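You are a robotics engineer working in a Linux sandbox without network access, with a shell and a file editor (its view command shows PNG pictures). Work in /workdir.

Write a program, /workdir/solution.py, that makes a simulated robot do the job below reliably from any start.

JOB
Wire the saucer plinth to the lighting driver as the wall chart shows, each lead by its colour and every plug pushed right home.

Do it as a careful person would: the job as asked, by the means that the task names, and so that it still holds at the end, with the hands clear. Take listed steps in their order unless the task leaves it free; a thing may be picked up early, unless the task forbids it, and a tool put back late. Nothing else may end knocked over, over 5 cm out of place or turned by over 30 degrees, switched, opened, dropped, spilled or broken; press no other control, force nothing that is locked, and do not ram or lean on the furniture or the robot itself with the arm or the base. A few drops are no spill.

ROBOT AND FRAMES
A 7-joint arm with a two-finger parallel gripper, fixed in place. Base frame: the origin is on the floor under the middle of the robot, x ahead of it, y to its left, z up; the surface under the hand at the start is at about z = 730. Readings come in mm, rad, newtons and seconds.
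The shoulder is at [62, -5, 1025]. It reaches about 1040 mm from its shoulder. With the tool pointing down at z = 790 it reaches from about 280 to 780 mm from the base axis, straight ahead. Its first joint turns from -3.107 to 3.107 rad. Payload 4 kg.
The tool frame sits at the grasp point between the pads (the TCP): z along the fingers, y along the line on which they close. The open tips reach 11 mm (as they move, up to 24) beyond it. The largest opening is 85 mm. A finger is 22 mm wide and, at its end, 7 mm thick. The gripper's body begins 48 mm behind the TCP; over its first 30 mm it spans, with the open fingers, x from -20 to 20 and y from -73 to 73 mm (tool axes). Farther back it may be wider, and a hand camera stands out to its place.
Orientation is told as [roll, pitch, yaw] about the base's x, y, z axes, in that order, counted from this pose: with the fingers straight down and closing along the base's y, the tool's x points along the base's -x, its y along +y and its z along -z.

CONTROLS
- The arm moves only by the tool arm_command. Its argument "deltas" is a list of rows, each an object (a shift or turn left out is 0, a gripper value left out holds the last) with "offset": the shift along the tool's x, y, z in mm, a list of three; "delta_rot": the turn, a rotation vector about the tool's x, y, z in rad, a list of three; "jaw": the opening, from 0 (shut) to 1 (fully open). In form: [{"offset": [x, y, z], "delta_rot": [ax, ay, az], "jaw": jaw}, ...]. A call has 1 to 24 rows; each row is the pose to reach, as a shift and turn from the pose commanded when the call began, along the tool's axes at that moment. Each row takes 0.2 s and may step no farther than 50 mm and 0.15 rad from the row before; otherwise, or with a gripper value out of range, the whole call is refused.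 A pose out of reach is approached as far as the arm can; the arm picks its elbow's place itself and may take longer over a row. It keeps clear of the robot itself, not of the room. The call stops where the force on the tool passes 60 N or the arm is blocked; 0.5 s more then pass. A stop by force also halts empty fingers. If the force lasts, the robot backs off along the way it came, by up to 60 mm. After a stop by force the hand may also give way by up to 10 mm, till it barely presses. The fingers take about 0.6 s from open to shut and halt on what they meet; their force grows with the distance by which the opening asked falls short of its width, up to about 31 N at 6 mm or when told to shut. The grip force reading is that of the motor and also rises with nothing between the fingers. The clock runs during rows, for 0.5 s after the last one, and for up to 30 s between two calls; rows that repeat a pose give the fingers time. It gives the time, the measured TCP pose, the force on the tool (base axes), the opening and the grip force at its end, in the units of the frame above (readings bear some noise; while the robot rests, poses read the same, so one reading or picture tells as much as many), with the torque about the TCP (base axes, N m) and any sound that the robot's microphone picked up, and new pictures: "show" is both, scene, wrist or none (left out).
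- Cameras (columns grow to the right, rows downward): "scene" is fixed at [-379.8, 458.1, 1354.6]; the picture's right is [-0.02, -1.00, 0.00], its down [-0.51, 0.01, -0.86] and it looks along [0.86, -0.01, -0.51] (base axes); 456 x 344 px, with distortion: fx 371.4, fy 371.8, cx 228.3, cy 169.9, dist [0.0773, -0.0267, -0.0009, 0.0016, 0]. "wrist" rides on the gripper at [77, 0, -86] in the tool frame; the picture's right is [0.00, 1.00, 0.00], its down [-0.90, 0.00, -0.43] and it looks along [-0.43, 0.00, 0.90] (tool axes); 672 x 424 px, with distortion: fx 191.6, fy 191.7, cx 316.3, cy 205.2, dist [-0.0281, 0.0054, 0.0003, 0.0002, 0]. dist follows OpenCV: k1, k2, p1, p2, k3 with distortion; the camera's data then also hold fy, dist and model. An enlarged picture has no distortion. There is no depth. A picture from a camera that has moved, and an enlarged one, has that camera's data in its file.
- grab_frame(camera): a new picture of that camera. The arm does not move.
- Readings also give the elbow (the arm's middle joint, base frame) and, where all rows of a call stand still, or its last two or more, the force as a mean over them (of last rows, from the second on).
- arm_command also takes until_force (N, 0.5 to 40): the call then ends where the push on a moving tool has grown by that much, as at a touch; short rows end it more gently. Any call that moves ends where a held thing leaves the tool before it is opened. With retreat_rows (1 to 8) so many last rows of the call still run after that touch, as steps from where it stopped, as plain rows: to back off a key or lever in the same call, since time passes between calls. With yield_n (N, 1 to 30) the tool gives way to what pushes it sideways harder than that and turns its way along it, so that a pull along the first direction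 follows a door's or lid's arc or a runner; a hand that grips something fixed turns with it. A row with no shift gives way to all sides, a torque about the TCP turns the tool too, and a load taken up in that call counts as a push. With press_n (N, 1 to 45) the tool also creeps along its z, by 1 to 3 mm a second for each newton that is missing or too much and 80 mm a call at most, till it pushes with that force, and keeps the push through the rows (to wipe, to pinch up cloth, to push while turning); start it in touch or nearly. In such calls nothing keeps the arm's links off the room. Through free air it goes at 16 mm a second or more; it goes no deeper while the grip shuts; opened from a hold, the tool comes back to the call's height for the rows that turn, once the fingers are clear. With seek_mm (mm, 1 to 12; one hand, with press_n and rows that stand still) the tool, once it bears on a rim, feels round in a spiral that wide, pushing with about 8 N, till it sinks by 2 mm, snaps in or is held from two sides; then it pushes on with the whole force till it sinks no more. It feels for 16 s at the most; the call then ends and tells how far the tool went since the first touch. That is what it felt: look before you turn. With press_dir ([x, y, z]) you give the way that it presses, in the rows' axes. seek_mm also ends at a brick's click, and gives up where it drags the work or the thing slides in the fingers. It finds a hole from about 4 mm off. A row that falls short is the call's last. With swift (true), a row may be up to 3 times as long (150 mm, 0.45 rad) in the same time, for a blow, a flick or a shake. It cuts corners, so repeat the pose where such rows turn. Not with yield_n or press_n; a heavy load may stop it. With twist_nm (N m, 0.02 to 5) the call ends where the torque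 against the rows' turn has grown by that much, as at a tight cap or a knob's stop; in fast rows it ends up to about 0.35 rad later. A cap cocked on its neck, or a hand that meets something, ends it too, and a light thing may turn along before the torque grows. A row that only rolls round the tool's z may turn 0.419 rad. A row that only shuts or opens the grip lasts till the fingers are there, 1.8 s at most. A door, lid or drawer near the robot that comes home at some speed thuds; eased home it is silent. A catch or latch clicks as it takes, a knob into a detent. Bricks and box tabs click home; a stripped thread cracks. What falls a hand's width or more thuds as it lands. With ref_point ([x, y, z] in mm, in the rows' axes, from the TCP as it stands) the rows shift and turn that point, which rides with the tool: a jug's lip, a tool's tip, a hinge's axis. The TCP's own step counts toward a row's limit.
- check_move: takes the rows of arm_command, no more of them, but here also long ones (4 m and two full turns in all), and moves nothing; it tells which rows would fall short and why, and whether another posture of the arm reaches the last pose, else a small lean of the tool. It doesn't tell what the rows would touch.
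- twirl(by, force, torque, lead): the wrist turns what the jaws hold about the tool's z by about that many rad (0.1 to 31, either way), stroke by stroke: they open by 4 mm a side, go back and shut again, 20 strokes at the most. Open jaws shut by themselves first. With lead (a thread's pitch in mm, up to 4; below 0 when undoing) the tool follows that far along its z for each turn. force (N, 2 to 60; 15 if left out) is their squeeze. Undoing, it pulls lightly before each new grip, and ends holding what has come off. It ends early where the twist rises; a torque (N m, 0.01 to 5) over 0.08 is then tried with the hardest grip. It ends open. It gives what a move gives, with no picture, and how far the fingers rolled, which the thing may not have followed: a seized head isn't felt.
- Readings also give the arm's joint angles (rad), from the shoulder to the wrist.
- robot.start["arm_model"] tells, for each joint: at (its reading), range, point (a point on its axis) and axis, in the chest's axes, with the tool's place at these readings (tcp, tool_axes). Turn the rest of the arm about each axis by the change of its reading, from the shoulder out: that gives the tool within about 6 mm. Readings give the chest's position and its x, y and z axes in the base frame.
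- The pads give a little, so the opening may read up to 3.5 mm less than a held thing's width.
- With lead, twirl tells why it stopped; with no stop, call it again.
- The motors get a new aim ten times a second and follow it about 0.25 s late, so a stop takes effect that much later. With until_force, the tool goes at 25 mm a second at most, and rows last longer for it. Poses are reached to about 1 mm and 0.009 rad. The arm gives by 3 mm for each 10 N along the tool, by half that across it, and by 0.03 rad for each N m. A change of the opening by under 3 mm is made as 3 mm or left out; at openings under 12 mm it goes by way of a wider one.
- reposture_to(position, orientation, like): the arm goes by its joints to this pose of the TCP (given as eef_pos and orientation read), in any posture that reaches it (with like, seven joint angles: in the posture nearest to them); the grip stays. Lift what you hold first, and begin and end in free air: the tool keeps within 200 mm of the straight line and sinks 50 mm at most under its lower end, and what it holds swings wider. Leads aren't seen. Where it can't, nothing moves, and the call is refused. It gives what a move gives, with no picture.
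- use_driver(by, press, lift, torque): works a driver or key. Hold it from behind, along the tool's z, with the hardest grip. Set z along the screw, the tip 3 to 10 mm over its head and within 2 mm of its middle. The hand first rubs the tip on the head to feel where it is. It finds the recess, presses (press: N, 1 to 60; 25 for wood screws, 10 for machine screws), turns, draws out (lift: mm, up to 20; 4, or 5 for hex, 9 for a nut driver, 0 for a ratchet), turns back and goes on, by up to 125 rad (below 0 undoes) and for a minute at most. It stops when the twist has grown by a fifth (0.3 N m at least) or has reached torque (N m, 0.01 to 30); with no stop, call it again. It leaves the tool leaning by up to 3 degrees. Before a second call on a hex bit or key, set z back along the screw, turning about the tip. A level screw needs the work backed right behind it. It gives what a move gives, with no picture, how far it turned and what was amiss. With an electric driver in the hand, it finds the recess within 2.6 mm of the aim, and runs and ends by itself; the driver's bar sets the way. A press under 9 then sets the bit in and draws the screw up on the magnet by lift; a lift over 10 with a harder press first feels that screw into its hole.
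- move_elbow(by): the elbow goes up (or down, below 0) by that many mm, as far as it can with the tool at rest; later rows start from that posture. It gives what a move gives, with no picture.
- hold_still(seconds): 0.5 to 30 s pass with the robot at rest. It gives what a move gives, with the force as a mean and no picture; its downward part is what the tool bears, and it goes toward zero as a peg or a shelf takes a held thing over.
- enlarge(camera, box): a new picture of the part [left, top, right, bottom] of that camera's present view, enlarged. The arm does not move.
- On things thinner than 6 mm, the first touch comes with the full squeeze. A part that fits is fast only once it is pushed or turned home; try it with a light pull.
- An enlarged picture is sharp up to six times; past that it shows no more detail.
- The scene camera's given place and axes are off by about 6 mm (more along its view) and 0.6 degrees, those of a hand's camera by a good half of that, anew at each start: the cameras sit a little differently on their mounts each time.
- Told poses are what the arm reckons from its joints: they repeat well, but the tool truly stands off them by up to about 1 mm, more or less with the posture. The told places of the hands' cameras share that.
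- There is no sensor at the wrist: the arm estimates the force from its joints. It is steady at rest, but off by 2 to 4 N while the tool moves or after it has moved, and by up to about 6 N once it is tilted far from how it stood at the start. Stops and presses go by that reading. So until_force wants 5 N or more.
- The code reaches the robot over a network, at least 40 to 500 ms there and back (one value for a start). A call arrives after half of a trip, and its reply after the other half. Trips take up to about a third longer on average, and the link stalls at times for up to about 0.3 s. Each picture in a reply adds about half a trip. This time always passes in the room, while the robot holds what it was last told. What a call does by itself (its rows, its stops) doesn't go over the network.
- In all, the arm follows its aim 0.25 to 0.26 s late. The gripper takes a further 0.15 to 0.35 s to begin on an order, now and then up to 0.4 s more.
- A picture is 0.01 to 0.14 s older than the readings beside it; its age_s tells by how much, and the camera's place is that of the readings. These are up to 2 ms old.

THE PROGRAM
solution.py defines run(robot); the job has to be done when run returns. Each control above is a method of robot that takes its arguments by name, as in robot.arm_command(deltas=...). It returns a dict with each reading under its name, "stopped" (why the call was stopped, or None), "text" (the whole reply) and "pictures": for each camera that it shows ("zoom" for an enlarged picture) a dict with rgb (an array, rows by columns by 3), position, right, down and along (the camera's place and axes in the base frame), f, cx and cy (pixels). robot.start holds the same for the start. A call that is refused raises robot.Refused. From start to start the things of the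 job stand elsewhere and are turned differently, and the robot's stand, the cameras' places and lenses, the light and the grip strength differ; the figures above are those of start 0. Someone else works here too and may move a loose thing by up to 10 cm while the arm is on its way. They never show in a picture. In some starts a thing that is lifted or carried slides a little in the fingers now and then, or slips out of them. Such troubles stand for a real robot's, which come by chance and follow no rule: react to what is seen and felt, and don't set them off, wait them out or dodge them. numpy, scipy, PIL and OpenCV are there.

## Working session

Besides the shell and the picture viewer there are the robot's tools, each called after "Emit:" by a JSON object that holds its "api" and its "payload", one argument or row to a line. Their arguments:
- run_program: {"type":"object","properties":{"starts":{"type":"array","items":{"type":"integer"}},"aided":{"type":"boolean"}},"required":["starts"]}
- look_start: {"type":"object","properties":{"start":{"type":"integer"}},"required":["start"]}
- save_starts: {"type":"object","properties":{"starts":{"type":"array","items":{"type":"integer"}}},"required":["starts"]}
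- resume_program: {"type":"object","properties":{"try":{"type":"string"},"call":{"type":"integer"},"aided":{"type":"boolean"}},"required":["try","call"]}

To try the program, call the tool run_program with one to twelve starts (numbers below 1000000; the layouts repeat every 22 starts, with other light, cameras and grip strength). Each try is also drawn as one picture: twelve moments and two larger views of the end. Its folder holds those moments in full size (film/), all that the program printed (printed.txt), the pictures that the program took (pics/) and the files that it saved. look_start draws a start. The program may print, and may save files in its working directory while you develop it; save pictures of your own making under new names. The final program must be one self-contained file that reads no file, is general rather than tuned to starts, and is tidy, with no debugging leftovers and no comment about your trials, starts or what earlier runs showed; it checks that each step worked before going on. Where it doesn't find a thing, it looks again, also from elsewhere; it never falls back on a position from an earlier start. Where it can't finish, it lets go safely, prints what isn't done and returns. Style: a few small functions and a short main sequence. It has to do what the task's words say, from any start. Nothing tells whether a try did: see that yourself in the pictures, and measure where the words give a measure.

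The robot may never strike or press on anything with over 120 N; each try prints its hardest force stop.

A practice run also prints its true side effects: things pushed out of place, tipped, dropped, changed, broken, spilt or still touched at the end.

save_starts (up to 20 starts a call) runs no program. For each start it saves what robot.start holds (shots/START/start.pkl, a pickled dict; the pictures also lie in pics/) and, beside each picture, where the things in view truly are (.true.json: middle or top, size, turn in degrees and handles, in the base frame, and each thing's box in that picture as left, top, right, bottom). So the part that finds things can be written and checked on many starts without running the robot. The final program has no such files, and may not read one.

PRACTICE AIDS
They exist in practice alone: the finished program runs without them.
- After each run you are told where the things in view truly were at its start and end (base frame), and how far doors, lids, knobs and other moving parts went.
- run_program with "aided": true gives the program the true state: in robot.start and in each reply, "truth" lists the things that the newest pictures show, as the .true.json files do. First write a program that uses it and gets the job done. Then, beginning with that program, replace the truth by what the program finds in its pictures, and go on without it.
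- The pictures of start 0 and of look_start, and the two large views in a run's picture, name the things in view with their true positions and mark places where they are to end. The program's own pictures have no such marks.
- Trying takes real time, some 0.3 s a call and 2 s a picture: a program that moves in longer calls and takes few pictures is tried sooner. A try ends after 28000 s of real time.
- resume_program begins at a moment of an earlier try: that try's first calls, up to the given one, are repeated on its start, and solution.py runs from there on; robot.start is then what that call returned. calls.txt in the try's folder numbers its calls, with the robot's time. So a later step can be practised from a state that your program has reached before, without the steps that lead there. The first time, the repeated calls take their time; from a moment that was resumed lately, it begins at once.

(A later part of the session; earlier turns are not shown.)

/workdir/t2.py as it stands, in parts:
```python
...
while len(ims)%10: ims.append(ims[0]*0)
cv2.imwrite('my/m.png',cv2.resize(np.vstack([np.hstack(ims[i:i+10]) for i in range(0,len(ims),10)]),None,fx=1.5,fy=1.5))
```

Emit:
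{"api": "run_program", "payload": {
  "starts": [440,441,442,443,444,445,446,447,448,449,450]
}}

```text
start 440: the program ran to its end; ended at 675 s after 379 calls; force stops 0; side effects: none; picture: runs/029_start440/film.png
truly, at the start (base frame, mm): green lead middle [138.0, 534.0, 733.0]; green plug middle [209.0, 637.0, 736.0], turned -44.0 degrees; green plug middle [237.0, 609.0, 736.0], turned -44.0 degrees; red lead middle [236.0, 477.0, 733.0]; red plug middle [289.0, 590.0, 736.0], turned -34.0 degrees; red plug middle [322.0, 567.0, 736.0], turned -34.0 degrees; white lead middle [381.0, 394.0, 734.0]; white plug middle [414.0, 513.0, 736.0], turned -23.0 degrees; white plug middle [450.0, 497.0, 736.0], turned -23.0 degrees; blue lead middle [259.0, 342.0, 732.0]; blue plug middle [343.0, 433.0, 736.0], turned -52.0 degrees; blue plug middle [368.0, 401.0, 736.0], turned -52.0 degrees; yellow lead middle [474.0, 291.0, 732.0]; yellow plug middle [555.0, 385.0, 736.0], turned -50.0 degrees; yellow plug middle [581.0, 354.0, 736.0], turned -50.0 degrees; spacer middle [580.0, 141.0, 743.0], turned -45.0 degrees
truly, at the end (base frame, mm): green lead middle [418.0, 440.0, 742.0]; green plug middle [386.0, 605.0, 756.0], turned -45.0 degrees; green plug middle [594.0, 398.0, 756.0], turned -46.0 degrees; red lead middle [359.0, 520.0, 747.0]; red plug middle [306.0, 686.0, 756.0], turned -44.0 degrees; red plug middle [513.0, 478.0, 756.0], turned -46.0 degrees; white lead middle [383.0, 460.0, 739.0]; white plug middle [413.0, 578.0, 756.0], turned -45.0 degrees; white plug middle [540.0, 451.0, 756.0], turned -46.0 degrees; blue lead middle [392.0, 483.0, 743.0]; blue plug middle [333.0, 659.0, 756.0], turned -43.0 degrees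; blue plug middle [567.0, 425.0, 756.0], turned -47.0 degrees; yellow lead middle [357.0, 484.0, 745.0]; yellow plug middle [359.0, 632.0, 756.0], turned -44.0 degrees; yellow plug middle [487.0, 505.0, 756.0], turned -45.0 degrees; red gear middle [693.0, 226.0, 754.0], turned -45.0 degrees
All five leads are wired and every plug is home.

start 441: the program ran to its end; ended at 644 s after 343 calls; force stops 0; side effects: none; picture: runs/029_start441/film.png
truly, at the start (base frame, mm): green lead middle [44.0, 460.0, 733.0]; green plug middle [115.0, 562.0, 736.0], turned -44.0 degrees; green plug middle [144.0, 534.0, 736.0], turned -44.0 degrees; red lead middle [96.0, 536.0, 733.0]; red plug middle [162.0, 642.0, 736.0], turned -41.0 degrees; red plug middle [192.0, 616.0, 736.0], turned -41.0 degrees; white lead middle [118.0, 409.0, 732.0]; white plug middle [212.0, 490.0, 736.0], turned -58.0 degrees; white plug middle [233.0, 456.0, 736.0], turned -58.0 degrees; blue lead middle [257.0, 361.0, 732.0]; blue plug middle [321.0, 467.0, 736.0], turned -41.0 degrees; blue plug middle [352.0, 441.0, 736.0], turned -41.0 degrees; yellow lead middle [280.0, 204.0, 732.0]; yellow plug middle [334.0, 316.0, 736.0], turned -35.0 degrees; yellow plug middle [367.0, 293.0, 736.0], turned -35.0 degrees; spacer middle [438.0, 141.0, 743.0], turned -45.0 degrees
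truly, at the end (base frame, mm): green lead middle [282.0, 434.0, 743.0]; green plug middle [245.0, 605.0, 756.0], turned -44.0 degrees; green plug middle [453.0, 398.0, 756.0], turned -45.0 degrees; red lead middle [202.0, 515.0, 742.0]; red plug middle [164.0, 686.0, 756.0], turned -44.0 degrees; red plug middle [372.0, 478.0, 756.0], turned -45.0 degrees; white lead middle [254.0, 435.0, 739.0]; white plug middle [272.0, 578.0, 756.0], turned -44.0 degrees; white plug middle [399.0, 451.0, 756.0], turned -45.0 degrees; blue lead middle [252.0, 484.0, 742.0]; blue plug middle [191.0, 659.0, 756.0], turned -44.0 degrees; blue plug middle [426.0, 424.0, 756.0], turned -45.0 degrees; yellow lead middle [201.0, 487.0, 742.0]; yellow plug middle [218.0, 632.0, 756.0], turned -45.0 degrees; yellow plug middle [345.0, 505.0, 756.0], turned -45.0 degrees; red gear middle [552.0, 226.0, 754.0], turned -45.0 degrees
All five leads are wired and every plug is home.

start 442: the program ran to its end; ended at 732 s after 373 calls; force stops 0; side effects: none; picture: runs/029_start442/film.png
truly, at the start (base frame, mm): green lead middle [372.0, 344.0, 733.0]; green plug middle [497.0, 338.0, 736.0], turned -102.0 degrees; green plug middle [488.0, 299.0, 736.0], turned -102.0 degrees; red lead middle [342.0, 185.0, 733.0]; red plug middle [467.0, 209.0, 736.0], turned -88.0 degrees; red plug middle [461.0, 173.0, 736.0], turned -87.0 degrees; white lead middle [361.0, 133.0, 733.0]; white plug middle [486.0, 135.0, 736.0], turned -97.0 degrees; white plug middle [480.0, 95.0, 736.0], turned -102.0 degrees; blue lead middle [321.0, 43.0, 732.0]; blue plug middle [446.0, 37.0, 736.0], turned -102.0 degrees; blue plug middle [437.0, -2.0, 736.0], turned -102.0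 degrees; yellow lead middle [341.0, -56.0, 732.0]; yellow plug middle [464.0, -68.0, 736.0], turned -104.0 degrees; yellow plug middle [454.0, -106.0, 736.0], turned -104.0 degrees; spacer middle [425.0, -260.0, 743.0], turned -90.0 degrees
truly, at the end (base frame, mm): green lead middle [456.0, 59.0, 744.0]; green plug middle [551.0, 205.0, 756.0], turned -90.0 degrees; green plug middle [551.0, -89.0, 756.0], turned -91.0 degrees; red lead middle [463.0, 182.0, 744.0]; red plug middle [551.0, 319.0, 756.0], turned -90.0 degrees; red plug middle [551.0, 26.0, 756.0], turned -91.0 degrees; white lead middle [437.0, 82.0, 739.0]; white plug middle [551.0, 167.0, 756.0], turned -90.0 degrees; white plug middle [551.0, -13.0, 756.0], turned -91.0 degrees; blue lead middle [470.0, 114.0, 743.0]; blue plug middle [551.0, 281.0, 756.0], turned -90.0 degrees; blue plug middle [551.0, -51.0, 756.0], turned -91.0 degrees; yellow lead middle [437.0, 151.0, 742.0]; yellow plug middle [551.0, 243.0, 756.0], turned -90.0 degrees; yellow plug middle [551.0, 63.0, 756.0], turned -90.0 degrees; red gear middle [500.0, -280.0, 754.0], turned -90.0 degrees
All five leads are wired and every plug is home.

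start 443: the program ran to its end; ended at 776 s after 411 calls; force stops 0; side effects: none; picture: runs/029_start443/film.png
truly, at the start (base frame, mm): green lead middle [76.0, 514.0, 733.0]; green plug middle [162.0, 605.0, 736.0], turned -53.0 degrees; green plug middle [186.0, 573.0, 736.0], turned -53.0 degrees; red lead middle [143.0, 409.0, 733.0]; red plug middle [214.0, 510.0, 736.0], turned -50.0 degrees; red plug middle [246.0, 481.0, 736.0], turned -41.0 degrees; white lead middle [207.0, 427.0, 733.0]; white plug middle [316.0, 489.0, 736.0], turned -65.0 degrees; white plug middle [328.0, 453.0, 736.0], turned -71.0 degrees; blue lead middle [273.0, 255.0, 733.0]; blue plug middle [325.0, 372.0, 736.0], turned -33.0 degrees; blue plug middle [352.0, 345.0, 736.0], turned -35.0 degrees; yellow lead middle [301.0, 207.0, 733.0]; yellow plug middle [374.0, 302.0, 736.0], turned -41.0 degrees; yellow plug middle [401.0, 285.0, 736.0], turned -46.0 degrees; spacer middle [520.0, 152.0, 743.0], turned -45.0 degrees
truly, at the end (base frame, mm): green lead middle [318.0, 399.0, 744.0]; green plug middle [280.0, 570.0, 755.0], turned -45.0 degrees; green plug middle [488.0, 362.0, 756.0], turned -45.0 degrees; red lead middle [241.0, 482.0, 742.0]; red plug middle [200.0, 651.0, 756.0], turned -45.0 degrees; red plug middle [407.0, 443.0, 756.0], turned -45.0 degrees; white lead middle [284.0, 408.0, 740.0]; white plug middle [307.0, 543.0, 756.0], turned -45.0 degrees; white plug middle [434.0, 416.0, 756.0], turned -46.0 degrees; blue lead middle [287.0, 446.0, 742.0]; blue plug middle [226.0, 624.0, 756.0], turned -44.0 degrees; blue plug middle [461.0, 389.0, 756.0], turned -46.0 degrees; yellow lead middle [260.0, 441.0, 741.0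]; yellow plug middle [253.0, 597.0, 756.0], turned -46.0 degrees; yellow plug middle [381.0, 470.0, 756.0], turned -45.0 degrees; red gear middle [587.0, 191.0, 754.0], turned -45.0 degrees
All five leads are wired and every plug is home.

start 444: the program ran to its end; ended at 780 s after 348 calls; force stops 0; side effects: none; picture: runs/029_start444/film.png
truly, at the start (base frame, mm): green lead middle [46.0, 527.0, 733.0]; green plug middle [160.0, 577.0, 736.0], turned -76.0 degrees; green plug middle [170.0, 538.0, 736.0], turned -76.0 degrees; red lead middle [172.0, 440.0, 733.0]; red plug middle [254.0, 531.0, 736.0], turned -50.0 degrees; red plug middle [278.0, 506.0, 736.0], turned -56.0 degrees; white lead middle [198.0, 389.0, 733.0]; white plug middle [318.0, 432.0, 736.0], turned -71.0 degrees; white plug middle [320.0, 393.0, 736.0], turned -77.0 degrees; blue lead middle [186.0, 269.0, 732.0]; blue plug middle [299.0, 321.0, 736.0], turned -74.0 degrees; blue plug middle [310.0, 283.0, 736.0], turned -74.0 degrees; yellow lead middle [422.0, 169.0, 732.0]; yellow plug middle [429.0, 293.0, 736.0], turned -12.0 degrees; yellow plug middle [468.0, 284.0, 736.0], turned -12.0 degrees; spacer middle [509.0, 71.0, 743.0], turned -45.0 degrees
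truly, at the end (base frame, mm): green lead middle [352.0, 365.0, 743.0]; green plug middle [316.0, 535.0, 756.0], turned -45.0 degrees; green plug middle [523.0, 327.0, 756.0], turned -46.0 degrees; red lead middle [270.0, 448.0, 740.0]; red plug middle [235.0, 615.0, 756.0], turned -45.0 degrees; red plug middle [443.0, 407.0, 756.0], turned -45.0 degrees; white lead middle [306.0, 404.0, 741.0]; white plug middle [342.0, 508.0, 756.0], turned -45.0 degrees; white plug middle [469.0, 380.0, 756.0], turned -45.0 degrees; blue lead middle [321.0, 413.0, 743.0]; blue plug middle [261.0, 588.0, 756.0], turned -44.0 degrees; blue plug middle [496.0, 354.0, 756.0], turned -46.0 degrees; yellow lead middle [273.0, 415.0, 742.0]; yellow plug middle [289.0, 561.0, 756.0], turned -44.0 degrees; yellow plug middle [416.0, 434.0, 756.0], turned -45.0 degrees; red gear middle [622.0, 156.0, 754.0], turned -45.0 degrees
All five leads are wired and every plug is home.

start 445: the program ran to its end; ended at 1042 s after 482 calls; force stops 0; side effects: none; picture: runs/029_start445/film.png
truly, at the start (base frame, mm): green lead middle [27.0, 599.0, 733.0]; green plug middle [75.0, 717.0, 736.0], turned -31.0 degrees; green plug middle [106.0, 692.0, 736.0], turned -30.0 degrees; red lead middle [44.0, 514.0, 733.0]; red plug middle [116.0, 616.0, 736.0], turned -42.0 degrees; red plug middle [142.0, 588.0, 736.0], turned -49.0 degrees; white lead middle [149.0, 417.0, 732.0]; white plug middle [184.0, 537.0, 736.0], turned -25.0 degrees; white plug middle [220.0, 520.0, 736.0], turned -25.0 degrees; blue lead middle [268.0, 349.0, 734.0]; blue plug middle [307.0, 468.0, 736.0], turned -27.0 degrees; blue plug middle [342.0, 448.0, 736.0], turned -28.0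 degrees; yellow lead middle [337.0, 310.0, 734.0]; yellow plug middle [435.0, 385.0, 736.0], turned -61.0 degrees; yellow plug middle [455.0, 351.0, 736.0], turned -61.0 degrees; rover middle [-221.0, 660.0, 746.0], turned -37.0 degrees
truly, at the end (base frame, mm): green lead middle [248.0, 472.0, 742.0]; green plug middle [209.0, 641.0, 756.0], turned -45.0 degrees; green plug middle [417.0, 433.0, 755.0], turned -45.0 degrees; red lead middle [158.0, 557.0, 742.0]; red plug middle [129.0, 721.0, 756.0], turned -45.0 degrees; red plug middle [336.0, 513.0, 756.0], turned -46.0 degrees; white lead middle [214.0, 477.0, 738.0]; white plug middle [236.0, 614.0, 756.0], turned -45.0 degrees; white plug middle [363.0, 487.0, 756.0], turned -46.0 degrees; blue lead middle [211.0, 521.0, 744.0]; blue plug middle [156.0, 694.0, 756.0], turned -44.0 degrees; blue plug middle [390.0, 460.0, 756.0], turned -47.0 degrees; yellow lead middle [198.0, 510.0, 745.0]; yellow plug middle [183.0, 667.0, 757.0], turned -44.0 degrees; yellow plug middle [310.0, 540.0, 756.0], turned -45.0 degrees; red gear middle [516.0, 262.0, 754.0], turned -45.0 degrees
All five leads are wired and every plug is home.

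start 446: the program ran to its end; ended at 648 s after 349 calls; force stops 0; side effects: none; picture: runs/029_start446/film.png
truly, at the start (base frame, mm): green lead middle [22.0, 558.0, 733.0]; green plug middle [68.0, 673.0, 736.0], turned -31.0 degrees; green plug middle [103.0, 652.0, 736.0], turned -31.0 degrees; red lead middle [137.0, 447.0, 733.0]; red plug middle [194.0, 557.0, 736.0], turned -37.0 degrees; red plug middle [227.0, 534.0, 736.0], turned -37.0 degrees; white lead middle [174.0, 400.0, 732.0]; white plug middle [253.0, 496.0, 736.0], turned -49.0 degrees; white plug middle [280.0, 466.0, 736.0], turned -49.0 degrees; blue lead middle [257.0, 365.0, 732.0]; blue plug middle [346.0, 452.0, 736.0], turned -55.0 degrees; blue plug middle [369.0, 419.0, 736.0], turned -55.0 degrees; yellow lead middle [358.0, 216.0, 732.0]; yellow plug middle [377.0, 339.0, 736.0], turned -18.0 degrees; yellow plug middle [415.0, 326.0, 736.0], turned -18.0 degrees; rover middle [-186.0, 624.0, 746.0], turned -37.0 degrees
truly, at the end (base frame, mm): green lead middle [282.0, 435.0, 745.0]; green plug middle [245.0, 605.0, 757.0], turned -44.0 degrees; green plug middle [453.0, 398.0, 756.0], turned -45.0 degrees; red lead middle [211.0, 514.0, 742.0]; red plug middle [165.0, 685.0, 756.0], turned -42.0 degrees; red plug middle [372.0, 478.0, 756.0], turned -45.0 degrees; white lead middle [255.0, 434.0, 740.0]; white plug middle [272.0, 578.0, 756.0], turned -44.0 degrees; white plug middle [399.0, 451.0, 756.0], turned -45.0 degrees; blue lead middle [262.0, 489.0, 741.0]; blue plug middle [191.0, 659.0, 757.0], turned -46.0 degrees; blue plug middle [425.0, 424.0, 755.0], turned -46.0 degrees; yellow lead middle [203.0, 486.0, 742.0];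 yellow plug middle [218.0, 632.0, 756.0], turned -45.0 degrees; yellow plug middle [345.0, 505.0, 756.0], turned -45.0 degrees; red gear middle [552.0, 226.0, 754.0], turned -45.0 degrees
All five leads are wired and every plug is home.

start 447: the program ran to its end; ended at 688 s after 358 calls; force stops 0; side effects: none; picture: runs/029_start447/film.png
truly, at the start (base frame, mm): green lead middle [398.0, 471.0, 733.0]; green plug middle [520.0, 444.0, 736.0], turned -112.0 degrees; green plug middle [505.0, 407.0, 736.0], turned -111.0 degrees; red lead middle [354.0, 366.0, 733.0]; red plug middle [478.0, 364.0, 736.0], turned -100.0 degrees; red plug middle [471.0, 325.0, 736.0], turned -100.0 degrees; white lead middle [321.0, 290.0, 732.0]; white plug middle [444.0, 270.0, 736.0], turned -108.0 degrees; white plug middle [432.0, 232.0, 736.0], turned -108.0 degrees; blue lead middle [358.0, 110.0, 733.0]; blue plug middle [487.0, 140.0, 736.0], turned -84.0 degrees; blue plug middle [474.0, 102.0, 736.0], turned -84.0 degrees; yellow lead middle [389.0, 53.0, 733.0]; yellow plug middle [512.0, 41.0, 736.0], turned -103.0 degrees; yellow plug middle [503.0, 2.0, 736.0], turned -103.0 degrees; rover middle [260.0, 623.0, 746.0], turned -82.0 degrees
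truly, at the end (base frame, mm): green lead middle [457.0, 158.0, 745.0]; green plug middle [551.0, 305.0, 757.0], turned -90.0 degrees; green plug middle [551.0, 11.0, 756.0], turned -90.0 degrees; red lead middle [462.0, 267.0, 745.0]; red plug middle [551.0, 418.0, 756.0], turned -88.0 degrees; red plug middle [551.0, 125.0, 756.0], turned -91.0 degrees; white lead middle [438.0, 184.0, 739.0]; white plug middle [551.0, 267.0, 756.0], turned -90.0 degrees; white plug middle [551.0, 87.0, 756.0], turned -90.0 degrees; blue lead middle [478.0, 205.0, 742.0]; blue plug middle [551.0, 381.0, 757.0], turned -89.0 degrees; blue plug middle [551.0, 49.0, 756.0], turned -91.0 degrees; yellow lead middle [437.0, 249.0, 742.0]; yellow plug middle [551.0, 343.0, 756.0], turned -90.0 degrees; yellow plug middle [551.0, 163.0, 756.0], turned -90.0 degrees; red gear middle [500.0, -180.0, 754.0], turned -90.0 degrees
All five leads are wired and every plug is home.

start 448: the program ran to its end; ended at 819 s after 385 calls; force stops 0; side effects: none; picture: runs/029_start448/film.png
truly, at the start (base frame, mm): green lead middle [108.0, 522.0, 733.0]; green plug middle [130.0, 644.0, 736.0], turned -20.0 degrees; green plug middle [167.0, 631.0, 736.0], turned -20.0 degrees; red lead middle [166.0, 494.0, 733.0]; red plug middle [249.0, 584.0, 736.0], turned -37.0 degrees; red plug middle [274.0, 556.0, 736.0], turned -54.0 degrees; white lead middle [220.0, 398.0, 732.0]; white plug middle [307.0, 488.0, 736.0], turned -53.0 degrees; white plug middle [331.0, 456.0, 736.0], turned -53.0 degrees; blue lead middle [361.0, 339.0, 733.0]; blue plug middle [421.0, 447.0, 736.0], turned -37.0 degrees; blue plug middle [453.0, 424.0, 736.0], turned -43.0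 degrees; yellow lead middle [367.0, 279.0, 733.0]; yellow plug middle [479.0, 333.0, 736.0], turned -73.0 degrees; yellow plug middle [490.0, 295.0, 736.0], turned -73.0 degrees; rover middle [-115.0, 624.0, 746.0], turned -37.0 degrees
truly, at the end (base frame, mm): green lead middle [352.0, 435.0, 743.0]; green plug middle [315.0, 605.0, 755.0], turned -45.0 degrees; green plug middle [523.0, 397.0, 755.0], turned -45.0 degrees; red lead middle [270.0, 515.0, 740.0]; red plug middle [235.0, 685.0, 756.0], turned -43.0 degrees; red plug middle [442.0, 478.0, 756.0], turned -47.0 degrees; white lead middle [322.0, 437.0, 738.0]; white plug middle [342.0, 578.0, 756.0], turned -45.0 degrees; white plug middle [469.0, 451.0, 756.0], turned -46.0 degrees; blue lead middle [331.0, 495.0, 746.0]; blue plug middle [262.0, 659.0, 756.0], turned -45.0 degrees; blue plug middle [496.0, 424.0, 756.0], turned -46.0 degrees; yellow lead middle [306.0, 480.0, 747.0]; yellow plug middle [289.0, 631.0, 756.0], turned -43.0 degrees; yellow plug middle [416.0, 505.0, 756.0], turned -46.0 degrees; red gear middle [622.0, 226.0, 754.0], turned -45.0 degrees
All five leads are wired and every plug is home.

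start 449: the program ran to its end; ended at 663 s after 363 calls; force stops 0; side effects: none; picture: runs/029_start449/film.png
truly, at the start (base frame, mm): green lead middle [98.0, 512.0, 733.0]; green plug middle [190.0, 596.0, 736.0], turned -57.0 degrees; green plug middle [212.0, 563.0, 736.0], turned -57.0 degrees; red lead middle [182.0, 439.0, 733.0]; red plug middle [261.0, 536.0, 736.0], turned -48.0 degrees; red plug middle [288.0, 506.0, 736.0], turned -48.0 degrees; white lead middle [311.0, 324.0, 732.0]; white plug middle [349.0, 442.0, 736.0], turned -27.0 degrees; white plug middle [384.0, 424.0, 736.0], turned -27.0 degrees; blue lead middle [342.0, 253.0, 732.0]; blue plug middle [413.0, 355.0, 736.0], turned -44.0 degrees; blue plug middle [442.0, 327.0, 736.0], turned -44.0 degrees; yellow lead middle [490.0, 204.0, 732.0]; yellow plug middle [507.0, 324.0, 736.0], turned -12.0 degrees; yellow plug middle [546.0, 316.0, 736.0], turned -12.0 degrees; rover middle [-80.0, 589.0, 746.0], turned -37.0 degrees
truly, at the end (base frame, mm): green lead middle [385.0, 402.0, 743.0]; green plug middle [351.0, 570.0, 756.0], turned -45.0 degrees; green plug middle [559.0, 362.0, 756.0], turned -46.0 degrees; red lead middle [307.0, 479.0, 741.0]; red plug middle [270.0, 651.0, 756.0], turned -45.0 degrees; red plug middle [478.0, 443.0, 756.0], turned -46.0 degrees; white lead middle [361.0, 399.0, 739.0]; white plug middle [378.0, 543.0, 756.0], turned -45.0 degrees; white plug middle [505.0, 416.0, 756.0], turned -45.0 degrees; blue lead middle [360.0, 446.0, 744.0]; blue plug middle [297.0, 624.0, 756.0], turned -44.0 degrees; blue plug middle [532.0, 389.0, 756.0], turned -46.0 degrees; yellow lead middle [304.0, 455.0, 742.0];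 yellow plug middle [324.0, 597.0, 756.0], turned -44.0 degrees; yellow plug middle [451.0, 470.0, 756.0], turned -45.0 degrees; red gear middle [658.0, 191.0, 754.0], turned -45.0 degrees
All five leads are wired and every plug is home.

start 450: the program ran to its end; ended at 766 s after 379 calls; force stops 0; side effects: none; picture: runs/029_start450/film.png
truly, at the start (base frame, mm): green lead middle [85.0, 524.0, 733.0]; green plug middle [158.0, 624.0, 736.0], turned -43.0 degrees; green plug middle [186.0, 595.0, 736.0], turned -50.0 degrees; red lead middle [154.0, 497.0, 733.0]; red plug middle [249.0, 576.0, 736.0], turned -56.0 degrees; red plug middle [271.0, 542.0, 736.0], turned -61.0 degrees; white lead middle [254.0, 469.0, 732.0]; white plug middle [359.0, 536.0, 736.0], turned -67.0 degrees; white plug middle [375.0, 499.0, 736.0], turned -67.0 degrees; blue lead middle [282.0, 275.0, 732.0]; blue plug middle [311.0, 398.0, 736.0], turned -19.0 degrees; blue plug middle [341.0, 382.0, 736.0], turned -26.0 degrees; yellow lead middle [383.0, 302.0, 732.0]; yellow plug middle [462.0, 394.0, 736.0], turned -51.0 degrees; yellow plug middle [492.0, 366.0, 736.0], turned -50.0 degrees
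truly, at the end (base frame, mm): green lead middle [353.0, 435.0, 745.0]; green plug middle [315.0, 605.0, 757.0], turned -45.0 degrees; green plug middle [523.0, 398.0, 756.0], turned -45.0 degrees; red lead middle [277.0, 521.0, 743.0]; red plug middle [235.0, 686.0, 756.0], turned -45.0 degrees; red plug middle [443.0, 478.0, 756.0], turned -46.0 degrees; white lead middle [325.0, 435.0, 739.0]; white plug middle [342.0, 579.0, 756.0], turned -45.0 degrees; white plug middle [470.0, 451.0, 756.0], turned -45.0 degrees; blue lead middle [334.0, 484.0, 741.0]; blue plug middle [262.0, 659.0, 757.0], turned -45.0 degrees; blue plug middle [496.0, 424.0, 755.0], turned -46.0 degrees; yellow lead middle [273.0, 487.0, 741.0]; yellow plug middle [289.0, 632.0, 756.0], turned -45.0 degrees; yellow plug middle [416.0, 505.0, 756.0], turned -45.0 degrees; red gear middle [622.0, 226.0, 754.0], turned -45.0 degrees
All five leads are wired and every plug is home.
```

Emit:
{"api": "run_program", "payload": {
  "starts": [451,452,453,454,455,456,457,458,459,460,461]
}}

```text
start 451: the program ran to its end; ended at 790 s after 415 calls; force stops 0; side effects: none; picture: runs/030_start451/film.png
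truly, at the start (base frame, mm): green lead middle [102.0, 514.0, 733.0]; green plug middle [162.0, 623.0, 736.0], turned -38.0 degrees; green plug middle [194.0, 598.0, 736.0], turned -38.0 degrees; red lead middle [203.0, 422.0, 733.0]; red plug middle [244.0, 538.0, 736.0], turned -26.0 degrees; red plug middle [280.0, 522.0, 736.0], turned -32.0 degrees; white lead middle [241.0, 396.0, 733.0]; white plug middle [320.0, 492.0, 736.0], turned -49.0 degrees; white plug middle [347.0, 462.0, 736.0], turned -48.0 degrees; blue lead middle [353.0, 356.0, 732.0]; blue plug middle [421.0, 461.0, 736.0], turned -42.0 degrees; blue plug middle [451.0, 434.0, 736.0], turned -42.0 degrees; yellow lead middle [395.0, 258.0, 732.0]; yellow plug middle [493.0, 334.0, 736.0], turned -62.0 degrees; yellow plug middle [512.0, 299.0, 736.0], turned -62.0 degrees; rover middle [-115.0, 624.0, 746.0], turned -37.0 degrees
truly, at the end (base frame, mm): green lead middle [353.0, 435.0, 743.0]; green plug middle [316.0, 605.0, 756.0], turned -45.0 degrees; green plug middle [523.0, 398.0, 756.0], turned -46.0 degrees; red lead middle [276.0, 511.0, 741.0]; red plug middle [235.0, 686.0, 756.0], turned -44.0 degrees; red plug middle [443.0, 478.0, 756.0], turned -45.0 degrees; white lead middle [358.0, 443.0, 743.0]; white plug middle [343.0, 578.0, 756.0], turned -43.0 degrees; white plug middle [470.0, 451.0, 756.0], turned -45.0 degrees; blue lead middle [321.0, 485.0, 744.0]; blue plug middle [262.0, 659.0, 756.0], turned -45.0 degrees; blue plug middle [496.0, 424.0, 756.0], turned -45.0 degrees; yellow lead middle [271.0, 487.0, 742.0]; yellow plug middle [289.0, 632.0, 756.0], turned -45.0 degrees; yellow plug middle [416.0, 505.0, 756.0], turned -45.0 degrees; red gear middle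 [622.0, 226.0, 754.0], turned -45.0 degrees
All five leads are wired and every plug is home.

start 452: the program ran to its end; ended at 777 s after 414 calls; force stops 0; side effects: none; picture: runs/030_start452/film.png
truly, at the start (base frame, mm): green lead middle [15.0, 527.0, 733.0]; green plug middle [105.0, 613.0, 736.0], turned -56.0 degrees; green plug middle [128.0, 580.0, 736.0], turned -56.0 degrees; red lead middle [117.0, 510.0, 733.0]; red plug middle [186.0, 614.0, 736.0], turned -43.0 degrees; red plug middle [216.0, 586.0, 736.0], turned -43.0 degrees; white lead middle [188.0, 360.0, 733.0]; white plug middle [238.0, 476.0, 736.0], turned -32.0 degrees; white plug middle [269.0, 451.0, 736.0], turned -34.0 degrees; blue lead middle [235.0, 300.0, 733.0]; blue plug middle [338.0, 369.0, 736.0], turned -61.0 degrees; blue plug middle [355.0, 333.0, 736.0], turned -66.0 degrees; yellow lead middle [351.0, 196.0, 732.0]; yellow plug middle [435.0, 288.0, 736.0], turned -52.0 degrees; yellow plug middle [460.0, 256.0, 736.0], turned -52.0 degrees
truly, at the end (base frame, mm): green lead middle [316.0, 400.0, 743.0]; green plug middle [280.0, 570.0, 756.0], turned -45.0 degrees; green plug middle [488.0, 362.0, 756.0], turned -46.0 degrees; red lead middle [243.0, 478.0, 743.0]; red plug middle [200.0, 650.0, 756.0], turned -43.0 degrees; red plug middle [407.0, 443.0, 756.0], turned -45.0 degrees; white lead middle [292.0, 401.0, 740.0]; white plug middle [307.0, 543.0, 756.0], turned -45.0 degrees; white plug middle [434.0, 416.0, 756.0], turned -46.0 degrees; blue lead middle [296.0, 449.0, 745.0]; blue plug middle [227.0, 623.0, 756.0], turned -43.0 degrees; blue plug middle [461.0, 389.0, 756.0], turned -46.0 degrees; yellow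 lead middle [236.0, 452.0, 742.0]; yellow plug middle [253.0, 597.0, 756.0], turned -45.0 degrees; yellow plug middle [381.0, 470.0, 756.0], turned -45.0 degrees; red gear middle [587.0, 191.0, 754.0], turned -45.0 degrees
All five leads are wired and every plug is home.

start 453: the program ran to its end; ended at 570 s after 298 calls; force stops 0; side effects: none; picture: runs/030_start453/film.png
truly, at the start (base frame, mm): green lead middle [333.0, 513.0, 733.0]; green plug middle [457.0, 503.0, 736.0], turned -104.0 degrees; green plug middle [447.0, 464.0, 736.0], turned -104.0 degrees; red lead middle [355.0, 303.0, 733.0]; red plug middle [465.0, 362.0, 736.0], turned -69.0 degrees; red plug middle [476.0, 324.0, 736.0], turned -74.0 degrees; white lead middle [330.0, 258.0, 733.0]; white plug middle [453.0, 266.0, 736.0], turned -91.0 degrees; white plug middle [452.0, 227.0, 736.0], turned -96.0 degrees; blue lead middle [339.0, 143.0, 732.0]; blue plug middle [462.0, 162.0, 736.0], turned -90.0 degrees; blue plug middle [462.0, 122.0, 736.0], turned -90.0 degrees; yellow lead middle [399.0, 33.0, 732.0]; yellow plug middle [523.0, 36.0, 736.0], turned -98.0 degrees; yellow plug middle [518.0, -3.0, 736.0], turned -98.0 degrees
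truly, at the end (base frame, mm): green lead middle [457.0, 208.0, 745.0]; green plug middle [551.0, 355.0, 757.0], turned -89.0 degrees; green plug middle [551.0, 61.0, 756.0], turned -90.0 degrees; red lead middle [463.0, 317.0, 744.0]; red plug middle [551.0, 469.0, 756.0], turned -89.0 degrees; red plug middle [551.0, 175.0, 756.0], turned -90.0 degrees; white lead middle [439.0, 230.0, 740.0]; white plug middle [551.0, 317.0, 756.0], turned -90.0 degrees; white plug middle [551.0, 137.0, 756.0], turned -90.0 degrees; blue lead middle [483.0, 261.0, 742.0]; blue plug middle [551.0, 431.0, 756.0], turned -90.0 degrees; blue plug middle [551.0, 100.0, 756.0], turned -91.0 degrees; yellow lead middle [437.0, 298.0, 742.0]; yellow plug middle [551.0, 393.0, 756.0], turned -88.0 degrees; yellow plug middle [551.0, 213.0, 756.0], turned -90.0 degrees; red gear middle [500.0, -130.0, 754.0], turned -90.0 degrees
All five leads are wired and every plug is home.

start 454: the program ran to its end; ended at 717 s after 317 calls; force stops 0; side effects: none; picture: runs/030_start454/film.png
truly, at the start (base frame, mm): green lead middle [377.0, 280.0, 733.0]; green plug middle [499.0, 304.0, 736.0], turned -88.0 degrees; green plug middle [500.0, 264.0, 736.0], turned -88.0 degrees; red lead middle [358.0, 211.0, 733.0]; red plug middle [482.0, 214.0, 736.0], turned -97.0 degrees; red plug middle [477.0, 175.0, 736.0], turned -97.0 degrees; white lead middle [346.0, 8.0, 733.0]; white plug middle [451.0, 77.0, 736.0], turned -66.0 degrees; white plug middle [466.0, 40.0, 736.0], turned -67.0 degrees; blue lead middle [319.0, 30.0, 734.0]; blue plug middle [436.0, -15.0, 737.0], turned -122.0 degrees; blue plug middle [413.0, -53.0, 737.0], turned -119.0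 degrees; yellow lead middle [337.0, -190.0, 732.0]; yellow plug middle [436.0, -116.0, 736.0], turned -62.0 degrees; yellow plug middle [455.0, -151.0, 736.0], turned -62.0 degrees; spacer middle [425.0, -310.0, 743.0], turned -90.0 degrees
truly, at the end (base frame, mm): green lead middle [457.0, 9.0, 744.0]; green plug middle [551.0, 155.0, 756.0], turned -90.0 degrees; green plug middle [551.0, -139.0, 756.0], turned -90.0 degrees; red lead middle [458.0, 127.0, 741.0]; red plug middle [551.0, 269.0, 756.0], turned -89.0 degrees; red plug middle [551.0, -25.0, 756.0], turned -91.0 degrees; white lead middle [442.0, 46.0, 741.0]; white plug middle [551.0, 117.0, 756.0], turned -90.0 degrees; white plug middle [551.0, -63.0, 756.0], turned -91.0 degrees; blue lead middle [471.0, 64.0, 743.0]; blue plug middle [551.0, 231.0, 756.0], turned -89.0 degrees; blue plug middle [551.0, -101.0, 756.0], turned -90.0 degrees; yellow lead middle [437.0, 101.0, 742.0]; yellow plug middle [551.0, 193.0, 756.0], turned -90.0 degrees; yellow plug middle [551.0, 13.0, 756.0], turned -90.0 degrees; red gear middle [500.0, -330.0, 754.0], turned -90.0 degrees
All five leads are wired and every plug is home.

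start 455: the program ran to its end; ended at 877 s after 495 calls; force stops 0; side effects: none; picture: runs/030_start455/film.png
truly, at the start (base frame, mm): green lead middle [118.0, 454.0, 734.0]; green plug middle [184.0, 558.0, 736.0], turned -40.0 degrees; green plug middle [215.0, 533.0, 737.0], turned -42.0 degrees; red lead middle [136.0, 568.0, 733.0]; red plug middle [197.0, 676.0, 736.0], turned -38.0 degrees; red plug middle [229.0, 651.0, 736.0], turned -39.0 degrees; white lead middle [183.0, 517.0, 733.0]; white plug middle [295.0, 572.0, 736.0], turned -73.0 degrees; white plug middle [306.0, 534.0, 736.0], turned -73.0 degrees; blue lead middle [246.0, 431.0, 732.0]; blue plug middle [345.0, 507.0, 736.0], turned -62.0 degrees; blue plug middle [363.0, 471.0, 736.0], turned -62.0 degrees; yellow lead middle [308.0, 205.0, 731.0]; yellow plug middle [332.0, 327.0, 736.0], turned -21.0 degrees; yellow plug middle [370.0, 312.0, 736.0], turned -21.0 degrees; spacer middle [474.0, 177.0, 743.0], turned -45.0 degrees
truly, at the end (base frame, mm): green lead middle [318.0, 468.0, 743.0]; green plug middle [280.0, 640.0, 756.0], turned -44.0 degrees; green plug middle [488.0, 433.0, 756.0], turned -46.0 degrees; red lead middle [237.0, 551.0, 742.0]; red plug middle [200.0, 721.0, 756.0], turned -45.0 degrees; red plug middle [407.0, 513.0, 756.0], turned -45.0 degrees; white lead middle [282.0, 479.0, 740.0]; white plug middle [307.0, 613.0, 756.0], turned -44.0 degrees; white plug middle [433.0, 487.0, 756.0], turned -47.0 degrees; blue lead middle [286.0, 519.0, 745.0]; blue plug middle [226.0, 694.0, 756.0], turned -44.0 degrees; blue plug middle [461.0, 460.0, 756.0], turned -46.0 degrees; yellow lead middle [235.0, 524.0, 743.0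]; yellow plug middle [253.0, 668.0, 756.0], turned -45.0 degrees; yellow plug middle [381.0, 540.0, 756.0], turned -45.0 degrees; red gear middle [587.0, 262.0, 754.0], turned -45.0 degrees
All five leads are wired and every plug is home.

start 456: the program ran to its end; ended at 728 s after 356 calls; force stops 0; side effects: none; picture: runs/030_start456/film.png
truly, at the start (base frame, mm): green lead middle [44.0, 491.0, 733.0]; green plug middle [116.0, 592.0, 736.0], turned -44.0 degrees; green plug middle [144.0, 564.0, 736.0], turned -44.0 degrees; red lead middle [109.0, 448.0, 733.0]; red plug middle [216.0, 512.0, 736.0], turned -68.0 degrees; red plug middle [230.0, 475.0, 736.0], turned -68.0 degrees; white lead middle [205.0, 400.0, 732.0]; white plug middle [311.0, 465.0, 736.0], turned -67.0 degrees; white plug middle [326.0, 428.0, 736.0], turned -67.0 degrees; blue lead middle [336.0, 233.0, 732.0]; blue plug middle [344.0, 358.0, 736.0], turned -18.0 degrees; blue plug middle [383.0, 347.0, 736.0], turned -16.0 degrees; yellow lead middle [292.0, 216.0, 734.0]; yellow plug middle [394.0, 283.0, 736.0], turned -68.0 degrees; yellow plug middle [415.0, 245.0, 737.0], turned -68.0 degrees; spacer middle [520.0, 152.0, 743.0], turned -45.0 degrees
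truly, at the end (base frame, mm): green lead middle [317.0, 400.0, 744.0]; green plug middle [280.0, 570.0, 756.0], turned -45.0 degrees; green plug middle [488.0, 362.0, 756.0], turned -46.0 degrees; red lead middle [247.0, 512.0, 754.0]; red plug middle [199.0, 650.0, 757.0], turned -45.0 degrees; red plug middle [407.0, 443.0, 756.0], turned -46.0 degrees; white lead middle [290.0, 400.0, 738.0]; white plug middle [307.0, 543.0, 756.0], turned -45.0 degrees; white plug middle [434.0, 416.0, 755.0], turned -46.0 degrees; blue lead middle [297.0, 454.0, 742.0]; blue plug middle [226.0, 624.0, 756.0], turned -45.0 degrees; blue plug middle [461.0, 389.0, 756.0], turned -46.0 degrees; yellow lead middle [237.0, 451.0, 741.0]; yellow plug middle [253.0, 597.0, 756.0], turned -44.0 degrees; yellow plug middle [380.0, 470.0, 755.0], turned -45.0 degrees; red gear middle [587.0, 191.0, 754.0], turned -45.0 degrees
Not done: the blue plug is not seen home in the driver.

start 457: the program ran to its end; ended at 785 s after 431 calls; force stops 0; side effects: none; picture: runs/030_start457/film.png
truly, at the start (base frame, mm): green lead middle [-15.0, 599.0, 733.0]; green plug middle [68.0, 692.0, 736.0], turned -51.0 degrees; green plug middle [93.0, 661.0, 736.0], turned -51.0 degrees; red lead middle [94.0, 504.0, 733.0]; red plug middle [196.0, 575.0, 736.0], turned -64.0 degrees; red plug middle [213.0, 539.0, 736.0], turned -64.0 degrees; white lead middle [173.0, 385.0, 732.0]; white plug middle [246.0, 486.0, 736.0], turned -45.0 degrees; white plug middle [274.0, 457.0, 736.0], turned -45.0 degrees; blue lead middle [285.0, 290.0, 733.0]; blue plug middle [311.0, 411.0, 736.0], turned -23.0 degrees; blue plug middle [349.0, 398.0, 736.0], turned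 -20.0 degrees; yellow lead middle [269.0, 253.0, 734.0]; yellow plug middle [351.0, 343.0, 736.0], turned -55.0 degrees; yellow plug middle [381.0, 311.0, 736.0], turned -48.0 degrees; rover middle [-186.0, 624.0, 746.0], turned -37.0 degrees
truly, at the end (base frame, mm): green lead middle [274.0, 444.0, 753.0]; green plug middle [245.0, 605.0, 755.0], turned -45.0 degrees; green plug middle [452.0, 398.0, 755.0], turned -46.0 degrees; red lead middle [210.0, 526.0, 743.0]; red plug middle [164.0, 686.0, 756.0], turned -43.0 degrees; red plug middle [372.0, 478.0, 756.0], turned -45.0 degrees; white lead middle [250.0, 475.0, 755.0]; white plug middle [272.0, 578.0, 756.0], turned -45.0 degrees; white plug middle [398.0, 451.0, 756.0], turned -46.0 degrees; blue lead middle [263.0, 481.0, 742.0]; blue plug middle [191.0, 658.0, 756.0], turned -42.0 degrees; blue plug middle [426.0, 424.0, 756.0], turned -45.0 degrees; yellow lead middle [213.0, 481.0, 745.0]; yellow plug middle [218.0, 632.0, 756.0], turned -44.0 degrees; yellow plug middle [345.0, 505.0, 756.0], turned -45.0 degrees; red gear middle [552.0, 226.0, 754.0], turned -45.0 degrees
All five leads are wired and every plug is home.

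start 458: the program ran to its end; ended at 844 s after 452 calls; force stops 0; side effects: none; picture: runs/030_start458/film.png
truly, at the start (base frame, mm): green lead middle [72.0, 564.0, 733.0]; green plug middle [182.0, 646.0, 736.0], turned -60.0 degrees; green plug middle [173.0, 601.0, 736.0], turned -50.0 degrees; red lead middle [149.0, 538.0, 733.0]; red plug middle [254.0, 598.0, 736.0], turned -67.0 degrees; red plug middle [273.0, 564.0, 736.0], turned -71.0 degrees; white lead middle [210.0, 429.0, 732.0]; white plug middle [291.0, 524.0, 736.0], turned -49.0 degrees; white plug middle [317.0, 493.0, 736.0], turned -49.0 degrees; blue lead middle [289.0, 333.0, 732.0]; blue plug middle [382.0, 417.0, 736.0], turned -57.0 degrees; blue plug middle [404.0, 383.0, 736.0], turned -57.0 degrees; yellow lead middle [335.0, 190.0, 732.0]; yellow plug middle [395.0, 298.0, 736.0], turned -38.0 degrees; yellow plug middle [427.0, 274.0, 736.0], turned -38.0 degrees; spacer middle [509.0, 141.0, 743.0], turned -45.0 degrees
truly, at the end (base frame, mm): green lead middle [352.0, 435.0, 744.0]; green plug middle [315.0, 605.0, 756.0], turned -45.0 degrees; green plug middle [523.0, 398.0, 756.0], turned -45.0 degrees; red lead middle [278.0, 514.0, 745.0]; red plug middle [235.0, 685.0, 756.0], turned -44.0 degrees; red plug middle [443.0, 478.0, 756.0], turned -46.0 degrees; white lead middle [324.0, 435.0, 738.0]; white plug middle [342.0, 578.0, 756.0], turned -44.0 degrees; white plug middle [469.0, 451.0, 756.0], turned -46.0 degrees; blue lead middle [322.0, 484.0, 742.0]; blue plug middle [262.0, 659.0, 756.0], turned -44.0 degrees; blue plug middle [496.0, 425.0, 756.0], turned -46.0 degrees; yellow lead middle [281.0, 481.0, 740.0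]; yellow plug middle [288.0, 632.0, 755.0], turned -45.0 degrees; yellow plug middle [416.0, 505.0, 756.0], turned -45.0 degrees; red gear middle [622.0, 226.0, 754.0], turned -45.0 degrees
All five leads are wired and every plug is home.

start 459: the program ran to its end; ended at 561 s after 300 calls; force stops 0; side effects: none; picture: runs/030_start459/film.png
truly, at the start (base frame, mm): green lead middle [375.0, 404.0, 733.0]; green plug middle [495.0, 362.0, 736.0], turned -128.0 degrees; green plug middle [470.0, 331.0, 736.0], turned -128.0 degrees; red lead middle [355.0, 183.0, 733.0]; red plug middle [454.0, 257.0, 736.0], turned -65.0 degrees; red plug middle [474.0, 223.0, 736.0], turned -65.0 degrees; white lead middle [311.0, 153.0, 734.0]; white plug middle [431.0, 152.0, 737.0], turned -100.0 degrees; white plug middle [433.0, 112.0, 736.0], turned -100.0 degrees; blue lead middle [341.0, -12.0, 732.0]; blue plug middle [444.0, 57.0, 736.0], turned -65.0 degrees; blue plug middle [461.0, 21.0, 736.0], turned -65.0 degrees; yellow lead middle [450.0, -108.0, 732.0]; yellow plug middle [570.0, -142.0, 736.0], turned -115.0 degrees; yellow plug middle [553.0, -178.0, 736.0], turned -115.0 degrees; rover middle [260.0, 523.0, 746.0], turned -82.0 degrees
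truly, at the end (base frame, mm): green lead middle [458.0, 56.0, 745.0]; green plug middle [551.0, 205.0, 755.0], turned -90.0 degrees; green plug middle [551.0, -89.0, 755.0], turned -90.0 degrees; red lead middle [481.0, 162.0, 746.0]; red plug middle [551.0, 319.0, 756.0], turned -89.0 degrees; red plug middle [551.0, 25.0, 756.0], turned -90.0 degrees; white lead middle [483.0, 102.0, 746.0]; white plug middle [551.0, 167.0, 756.0], turned -89.0 degrees; white plug middle [551.0, -12.0, 756.0], turned -92.0 degrees; blue lead middle [478.0, 116.0, 741.0]; blue plug middle [551.0, 281.0, 756.0], turned -89.0 degrees; blue plug middle [551.0, -51.0, 756.0], turned -91.0 degrees; yellow lead middle [437.0, 149.0, 742.0]; yellow plug middle [551.0, 243.0, 756.0], turned -90.0 degrees; yellow plug middle [551.0, 63.0, 756.0], turned -90.0 degrees; red gear middle [500.0, -280.0, 754.0], turned -90.0 degrees
All five leads are wired and every plug is home.

start 460: the program ran to its end; ended at 679 s after 370 calls; force stops 0; side effects: none; picture: runs/030_start460/film.png
truly, at the start (base frame, mm): green lead middle [29.0, 516.0, 734.0]; green plug middle [80.0, 632.0, 736.0], turned -27.0 degrees; green plug middle [107.0, 608.0, 736.0], turned -29.0 degrees; red lead middle [74.0, 495.0, 733.0]; red plug middle [153.0, 593.0, 736.0], turned -44.0 degrees; red plug middle [179.0, 563.0, 736.0], turned -47.0 degrees; white lead middle [168.0, 400.0, 732.0]; white plug middle [237.0, 504.0, 736.0], turned -43.0 degrees; white plug middle [266.0, 476.0, 736.0], turned -43.0 degrees; blue lead middle [182.0, 314.0, 732.0]; blue plug middle [278.0, 394.0, 736.0], turned -59.0 degrees; blue plug middle [298.0, 360.0, 736.0], turned -59.0 degrees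; yellow lead middle [293.0, 288.0, 732.0]; yellow plug middle [372.0, 384.0, 736.0], turned -49.0 degrees; yellow plug middle [399.0, 354.0, 736.0], turned -49.0 degrees; rover middle [-186.0, 624.0, 746.0], turned -37.0 degrees
truly, at the end (base frame, mm): green lead middle [281.0, 435.0, 745.0]; green plug middle [245.0, 605.0, 756.0], turned -45.0 degrees; green plug middle [453.0, 398.0, 756.0], turned -45.0 degrees; red lead middle [202.0, 516.0, 742.0]; red plug middle [164.0, 686.0, 756.0], turned -45.0 degrees; red plug middle [372.0, 478.0, 756.0], turned -45.0 degrees; white lead middle [256.0, 433.0, 740.0]; white plug middle [272.0, 578.0, 756.0], turned -44.0 degrees; white plug middle [398.0, 451.0, 756.0], turned -46.0 degrees; blue lead middle [251.0, 484.0, 742.0]; blue plug middle [191.0, 659.0, 756.0], turned -45.0 degrees; blue plug middle [426.0, 424.0, 756.0], turned -46.0 degrees; yellow lead middle [201.0, 486.0, 741.0]; yellow plug middle [218.0, 632.0, 755.0], turned -45.0 degrees; yellow plug middle [345.0, 505.0, 756.0], turned -45.0 degrees; red gear middle [552.0, 226.0, 754.0], turned -45.0 degrees
All five leads are wired and every plug is home.

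start 461: the program ran to its end; ended at 1063 s after 508 calls; force stops 0; side effects: none; picture: runs/030_start461/film.png
truly, at the start (base frame, mm): green lead middle [39.0, 545.0, 733.0]; green plug middle [109.0, 648.0, 736.0], turned -43.0 degrees; green plug middle [138.0, 620.0, 736.0], turned -43.0 degrees; red lead middle [96.0, 484.0, 733.0]; red plug middle [190.0, 565.0, 736.0], turned -58.0 degrees; red plug middle [211.0, 531.0, 736.0], turned -58.0 degrees; white lead middle [174.0, 458.0, 732.0]; white plug middle [276.0, 529.0, 736.0], turned -64.0 degrees; white plug middle [293.0, 493.0, 736.0], turned -64.0 degrees; blue lead middle [290.0, 289.0, 735.0]; blue plug middle [314.0, 411.0, 736.0], turned -23.0 degrees; blue plug middle [352.0, 397.0, 736.0], turned -22.0 degrees; yellow lead middle [268.0, 268.0, 733.0]; yellow plug middle [376.0, 327.0, 737.0], turned -72.0 degrees; yellow plug middle [391.0, 289.0, 736.0], turned -66.0 degrees; spacer middle [484.0, 187.0, 743.0], turned -45.0 degrees
truly, at the end (base frame, mm): green lead middle [282.0, 435.0, 745.0]; green plug middle [245.0, 605.0, 756.0], turned -45.0 degrees; green plug middle [453.0, 398.0, 756.0], turned -45.0 degrees; red lead middle [203.0, 526.0, 744.0]; red plug middle [164.0, 686.0, 756.0], turned -45.0 degrees; red plug middle [372.0, 478.0, 756.0], turned -46.0 degrees; white lead middle [252.0, 442.0, 737.0]; white plug middle [272.0, 578.0, 755.0], turned -44.0 degrees; white plug middle [399.0, 451.0, 756.0], turned -45.0 degrees; blue lead middle [253.0, 489.0, 743.0]; blue plug middle [191.0, 659.0, 756.0], turned -45.0 degrees; blue plug middle [426.0, 424.0, 756.0], turned -45.0 degrees; yellow lead middle [204.0, 485.0, 742.0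]; yellow plug middle [218.0, 632.0, 756.0], turned -45.0 degrees; yellow plug middle [345.0, 505.0, 756.0], turned -45.0 degrees; red gear middle [552.0, 226.0, 754.0], turned -45.0 degrees
All five leads are wired and every plug is home.
```

```bash
cd /workdir && ls runs/029_start440 runs/029_start440/film; ls runs/029_start440/pics | tail -6; tail -4 runs/029_start440/calls.txt; cat runs/029_start440/pics/$(ls runs/029_start440/pics | grep json | tail -1) | head -c 600
```

```text
runs/029_start440:
calls.txt
film
film.png
pics
printed.txt
solution.py

runs/029_start440/film:
00_0s.png
01_31s.png
02_58s.png
03_91s.png
04_116s.png
05_149s.png
06_197s.png
07_245s.png
08_313s.png
09_446s.png
10_551s.png
11_675s.png
414_zoom.json
414_zoom.png
424_zoom.json
424_zoom.png
426_zoom.json
426_zoom.png
376 672.6 s arm_command
377 672.6 s enlarge
378 674.8 s arm_command
379 674.8 s enlarge
{"position": [496.8, 404.6, 1009.5], "right": [-0.7102, 0.704, -0.0005], "down": [0.6339, 0.6398, 0.4345], "along": [0.3062, 0.3084, -0.9007], "f": 725.3, "cx": 347.0, "cy": 419.3, "age_s": 0.038}
```

```bash
cd /workdir && cat > lastpics.py <<'E'
import sys, glob, json, cv2, numpy as np
# the last two pictures (driver, plinth) of each run, upright
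rows=[]
for d in sys.argv[2:]:
    fs=sorted(glob.glob(d+'/pics/*_zoom.png'), key=lambda f:int(f.split('/')[-1].split('_')[0]))[-2:]
    w=int(sys.argv[1]); ims=[]
    for f in fs:
        im=cv2.imread(f)[::-1,::-1]; h=im.shape[0]
        im=cv2.resize(np.ascontiguousarray(im[int(h*0.12):int(h*0.88)]),(w,int(w*0.48)),interpolation=cv2.INTER_AREA)
        cv2.putText(im,d.split('start')[-1],(4,im.shape[0]-6),0,0.5,(255,0,255),1); ims.append(im)
    rows.append(np.hstack(ims))
cols=max(1,1500//rows[0].shape[1])
while len(rows)%cols: rows.append(np.zeros_like(rows[0]))
cv2.imwrite('my/m.png',np.vstack([np.hstack(rows[i:i+cols]) for i in range(0,len(rows),cols)]))
E
python lastpics.py 700 runs/030_start456; ls runs/030_start456/pics | grep png | tail -14 | tr '\n' ' '; tail -62 runs/030_start456/calls.txt | awk '{printf "%s:%s:%s ",$1,$2,substr($4,1,3)}'
```

```text
323_zoom.png 325_zoom.png 340_zoom.png 342_zoom.png 353_zoom.png 355_zoom.png 366_zoom.png 368_zoom.png 378_zoom.png 380_zoom.png 391_zoom.png 393_zoom.png 404_zoom.png 406_zoom.png 295:611.5:arm 296:611.8:enl 297:614.2:arm 298:615.4:arm 299:617.1:arm 300:618.9:arm 301:620.6:arm 302:622.9:arm 303:624.7:arm 304:630.5:arm 305:631.8:arm 306:632.1:enl 307:634.4:arm 308:634.6:enl 309:637.1:arm 310:638.3:arm 311:640.0:arm 312:641.8:arm 313:643.4:arm 314:645.6:arm 315:647.8:arm 316:653.6:arm 317:654.8:arm 318:655.1:enl 319:657.4:arm 320:657.7:enl 321:660.1:arm 322:661.5:arm 323:663.1:arm 324:664.9:arm 325:666.6:arm 326:669.1:arm 327:671.3:arm 328:677.1:arm 329:678.3:arm 330:678.6:enl 331:681.1:arm 332:681.3:enl 333:683.8:arm 334:685.0:arm 335:686.6:arm 336:688.4:arm 337:690.1:arm 338:692.4:arm 339:694.6:arm 340:700.4:arm 341:701.5:arm 342:701.8:enl 343:704.1:arm 344:704.3:enl 345:706.8:arm 346:708.1:arm 347:709.8:arm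 348:711.6:arm 349:713.3:arm 350:715.8:arm 351:718.0:arm 352:723.8:arm 353:725.1:arm 354:725.4:enl 355:727.8:arm 356:728.1:enl 
```

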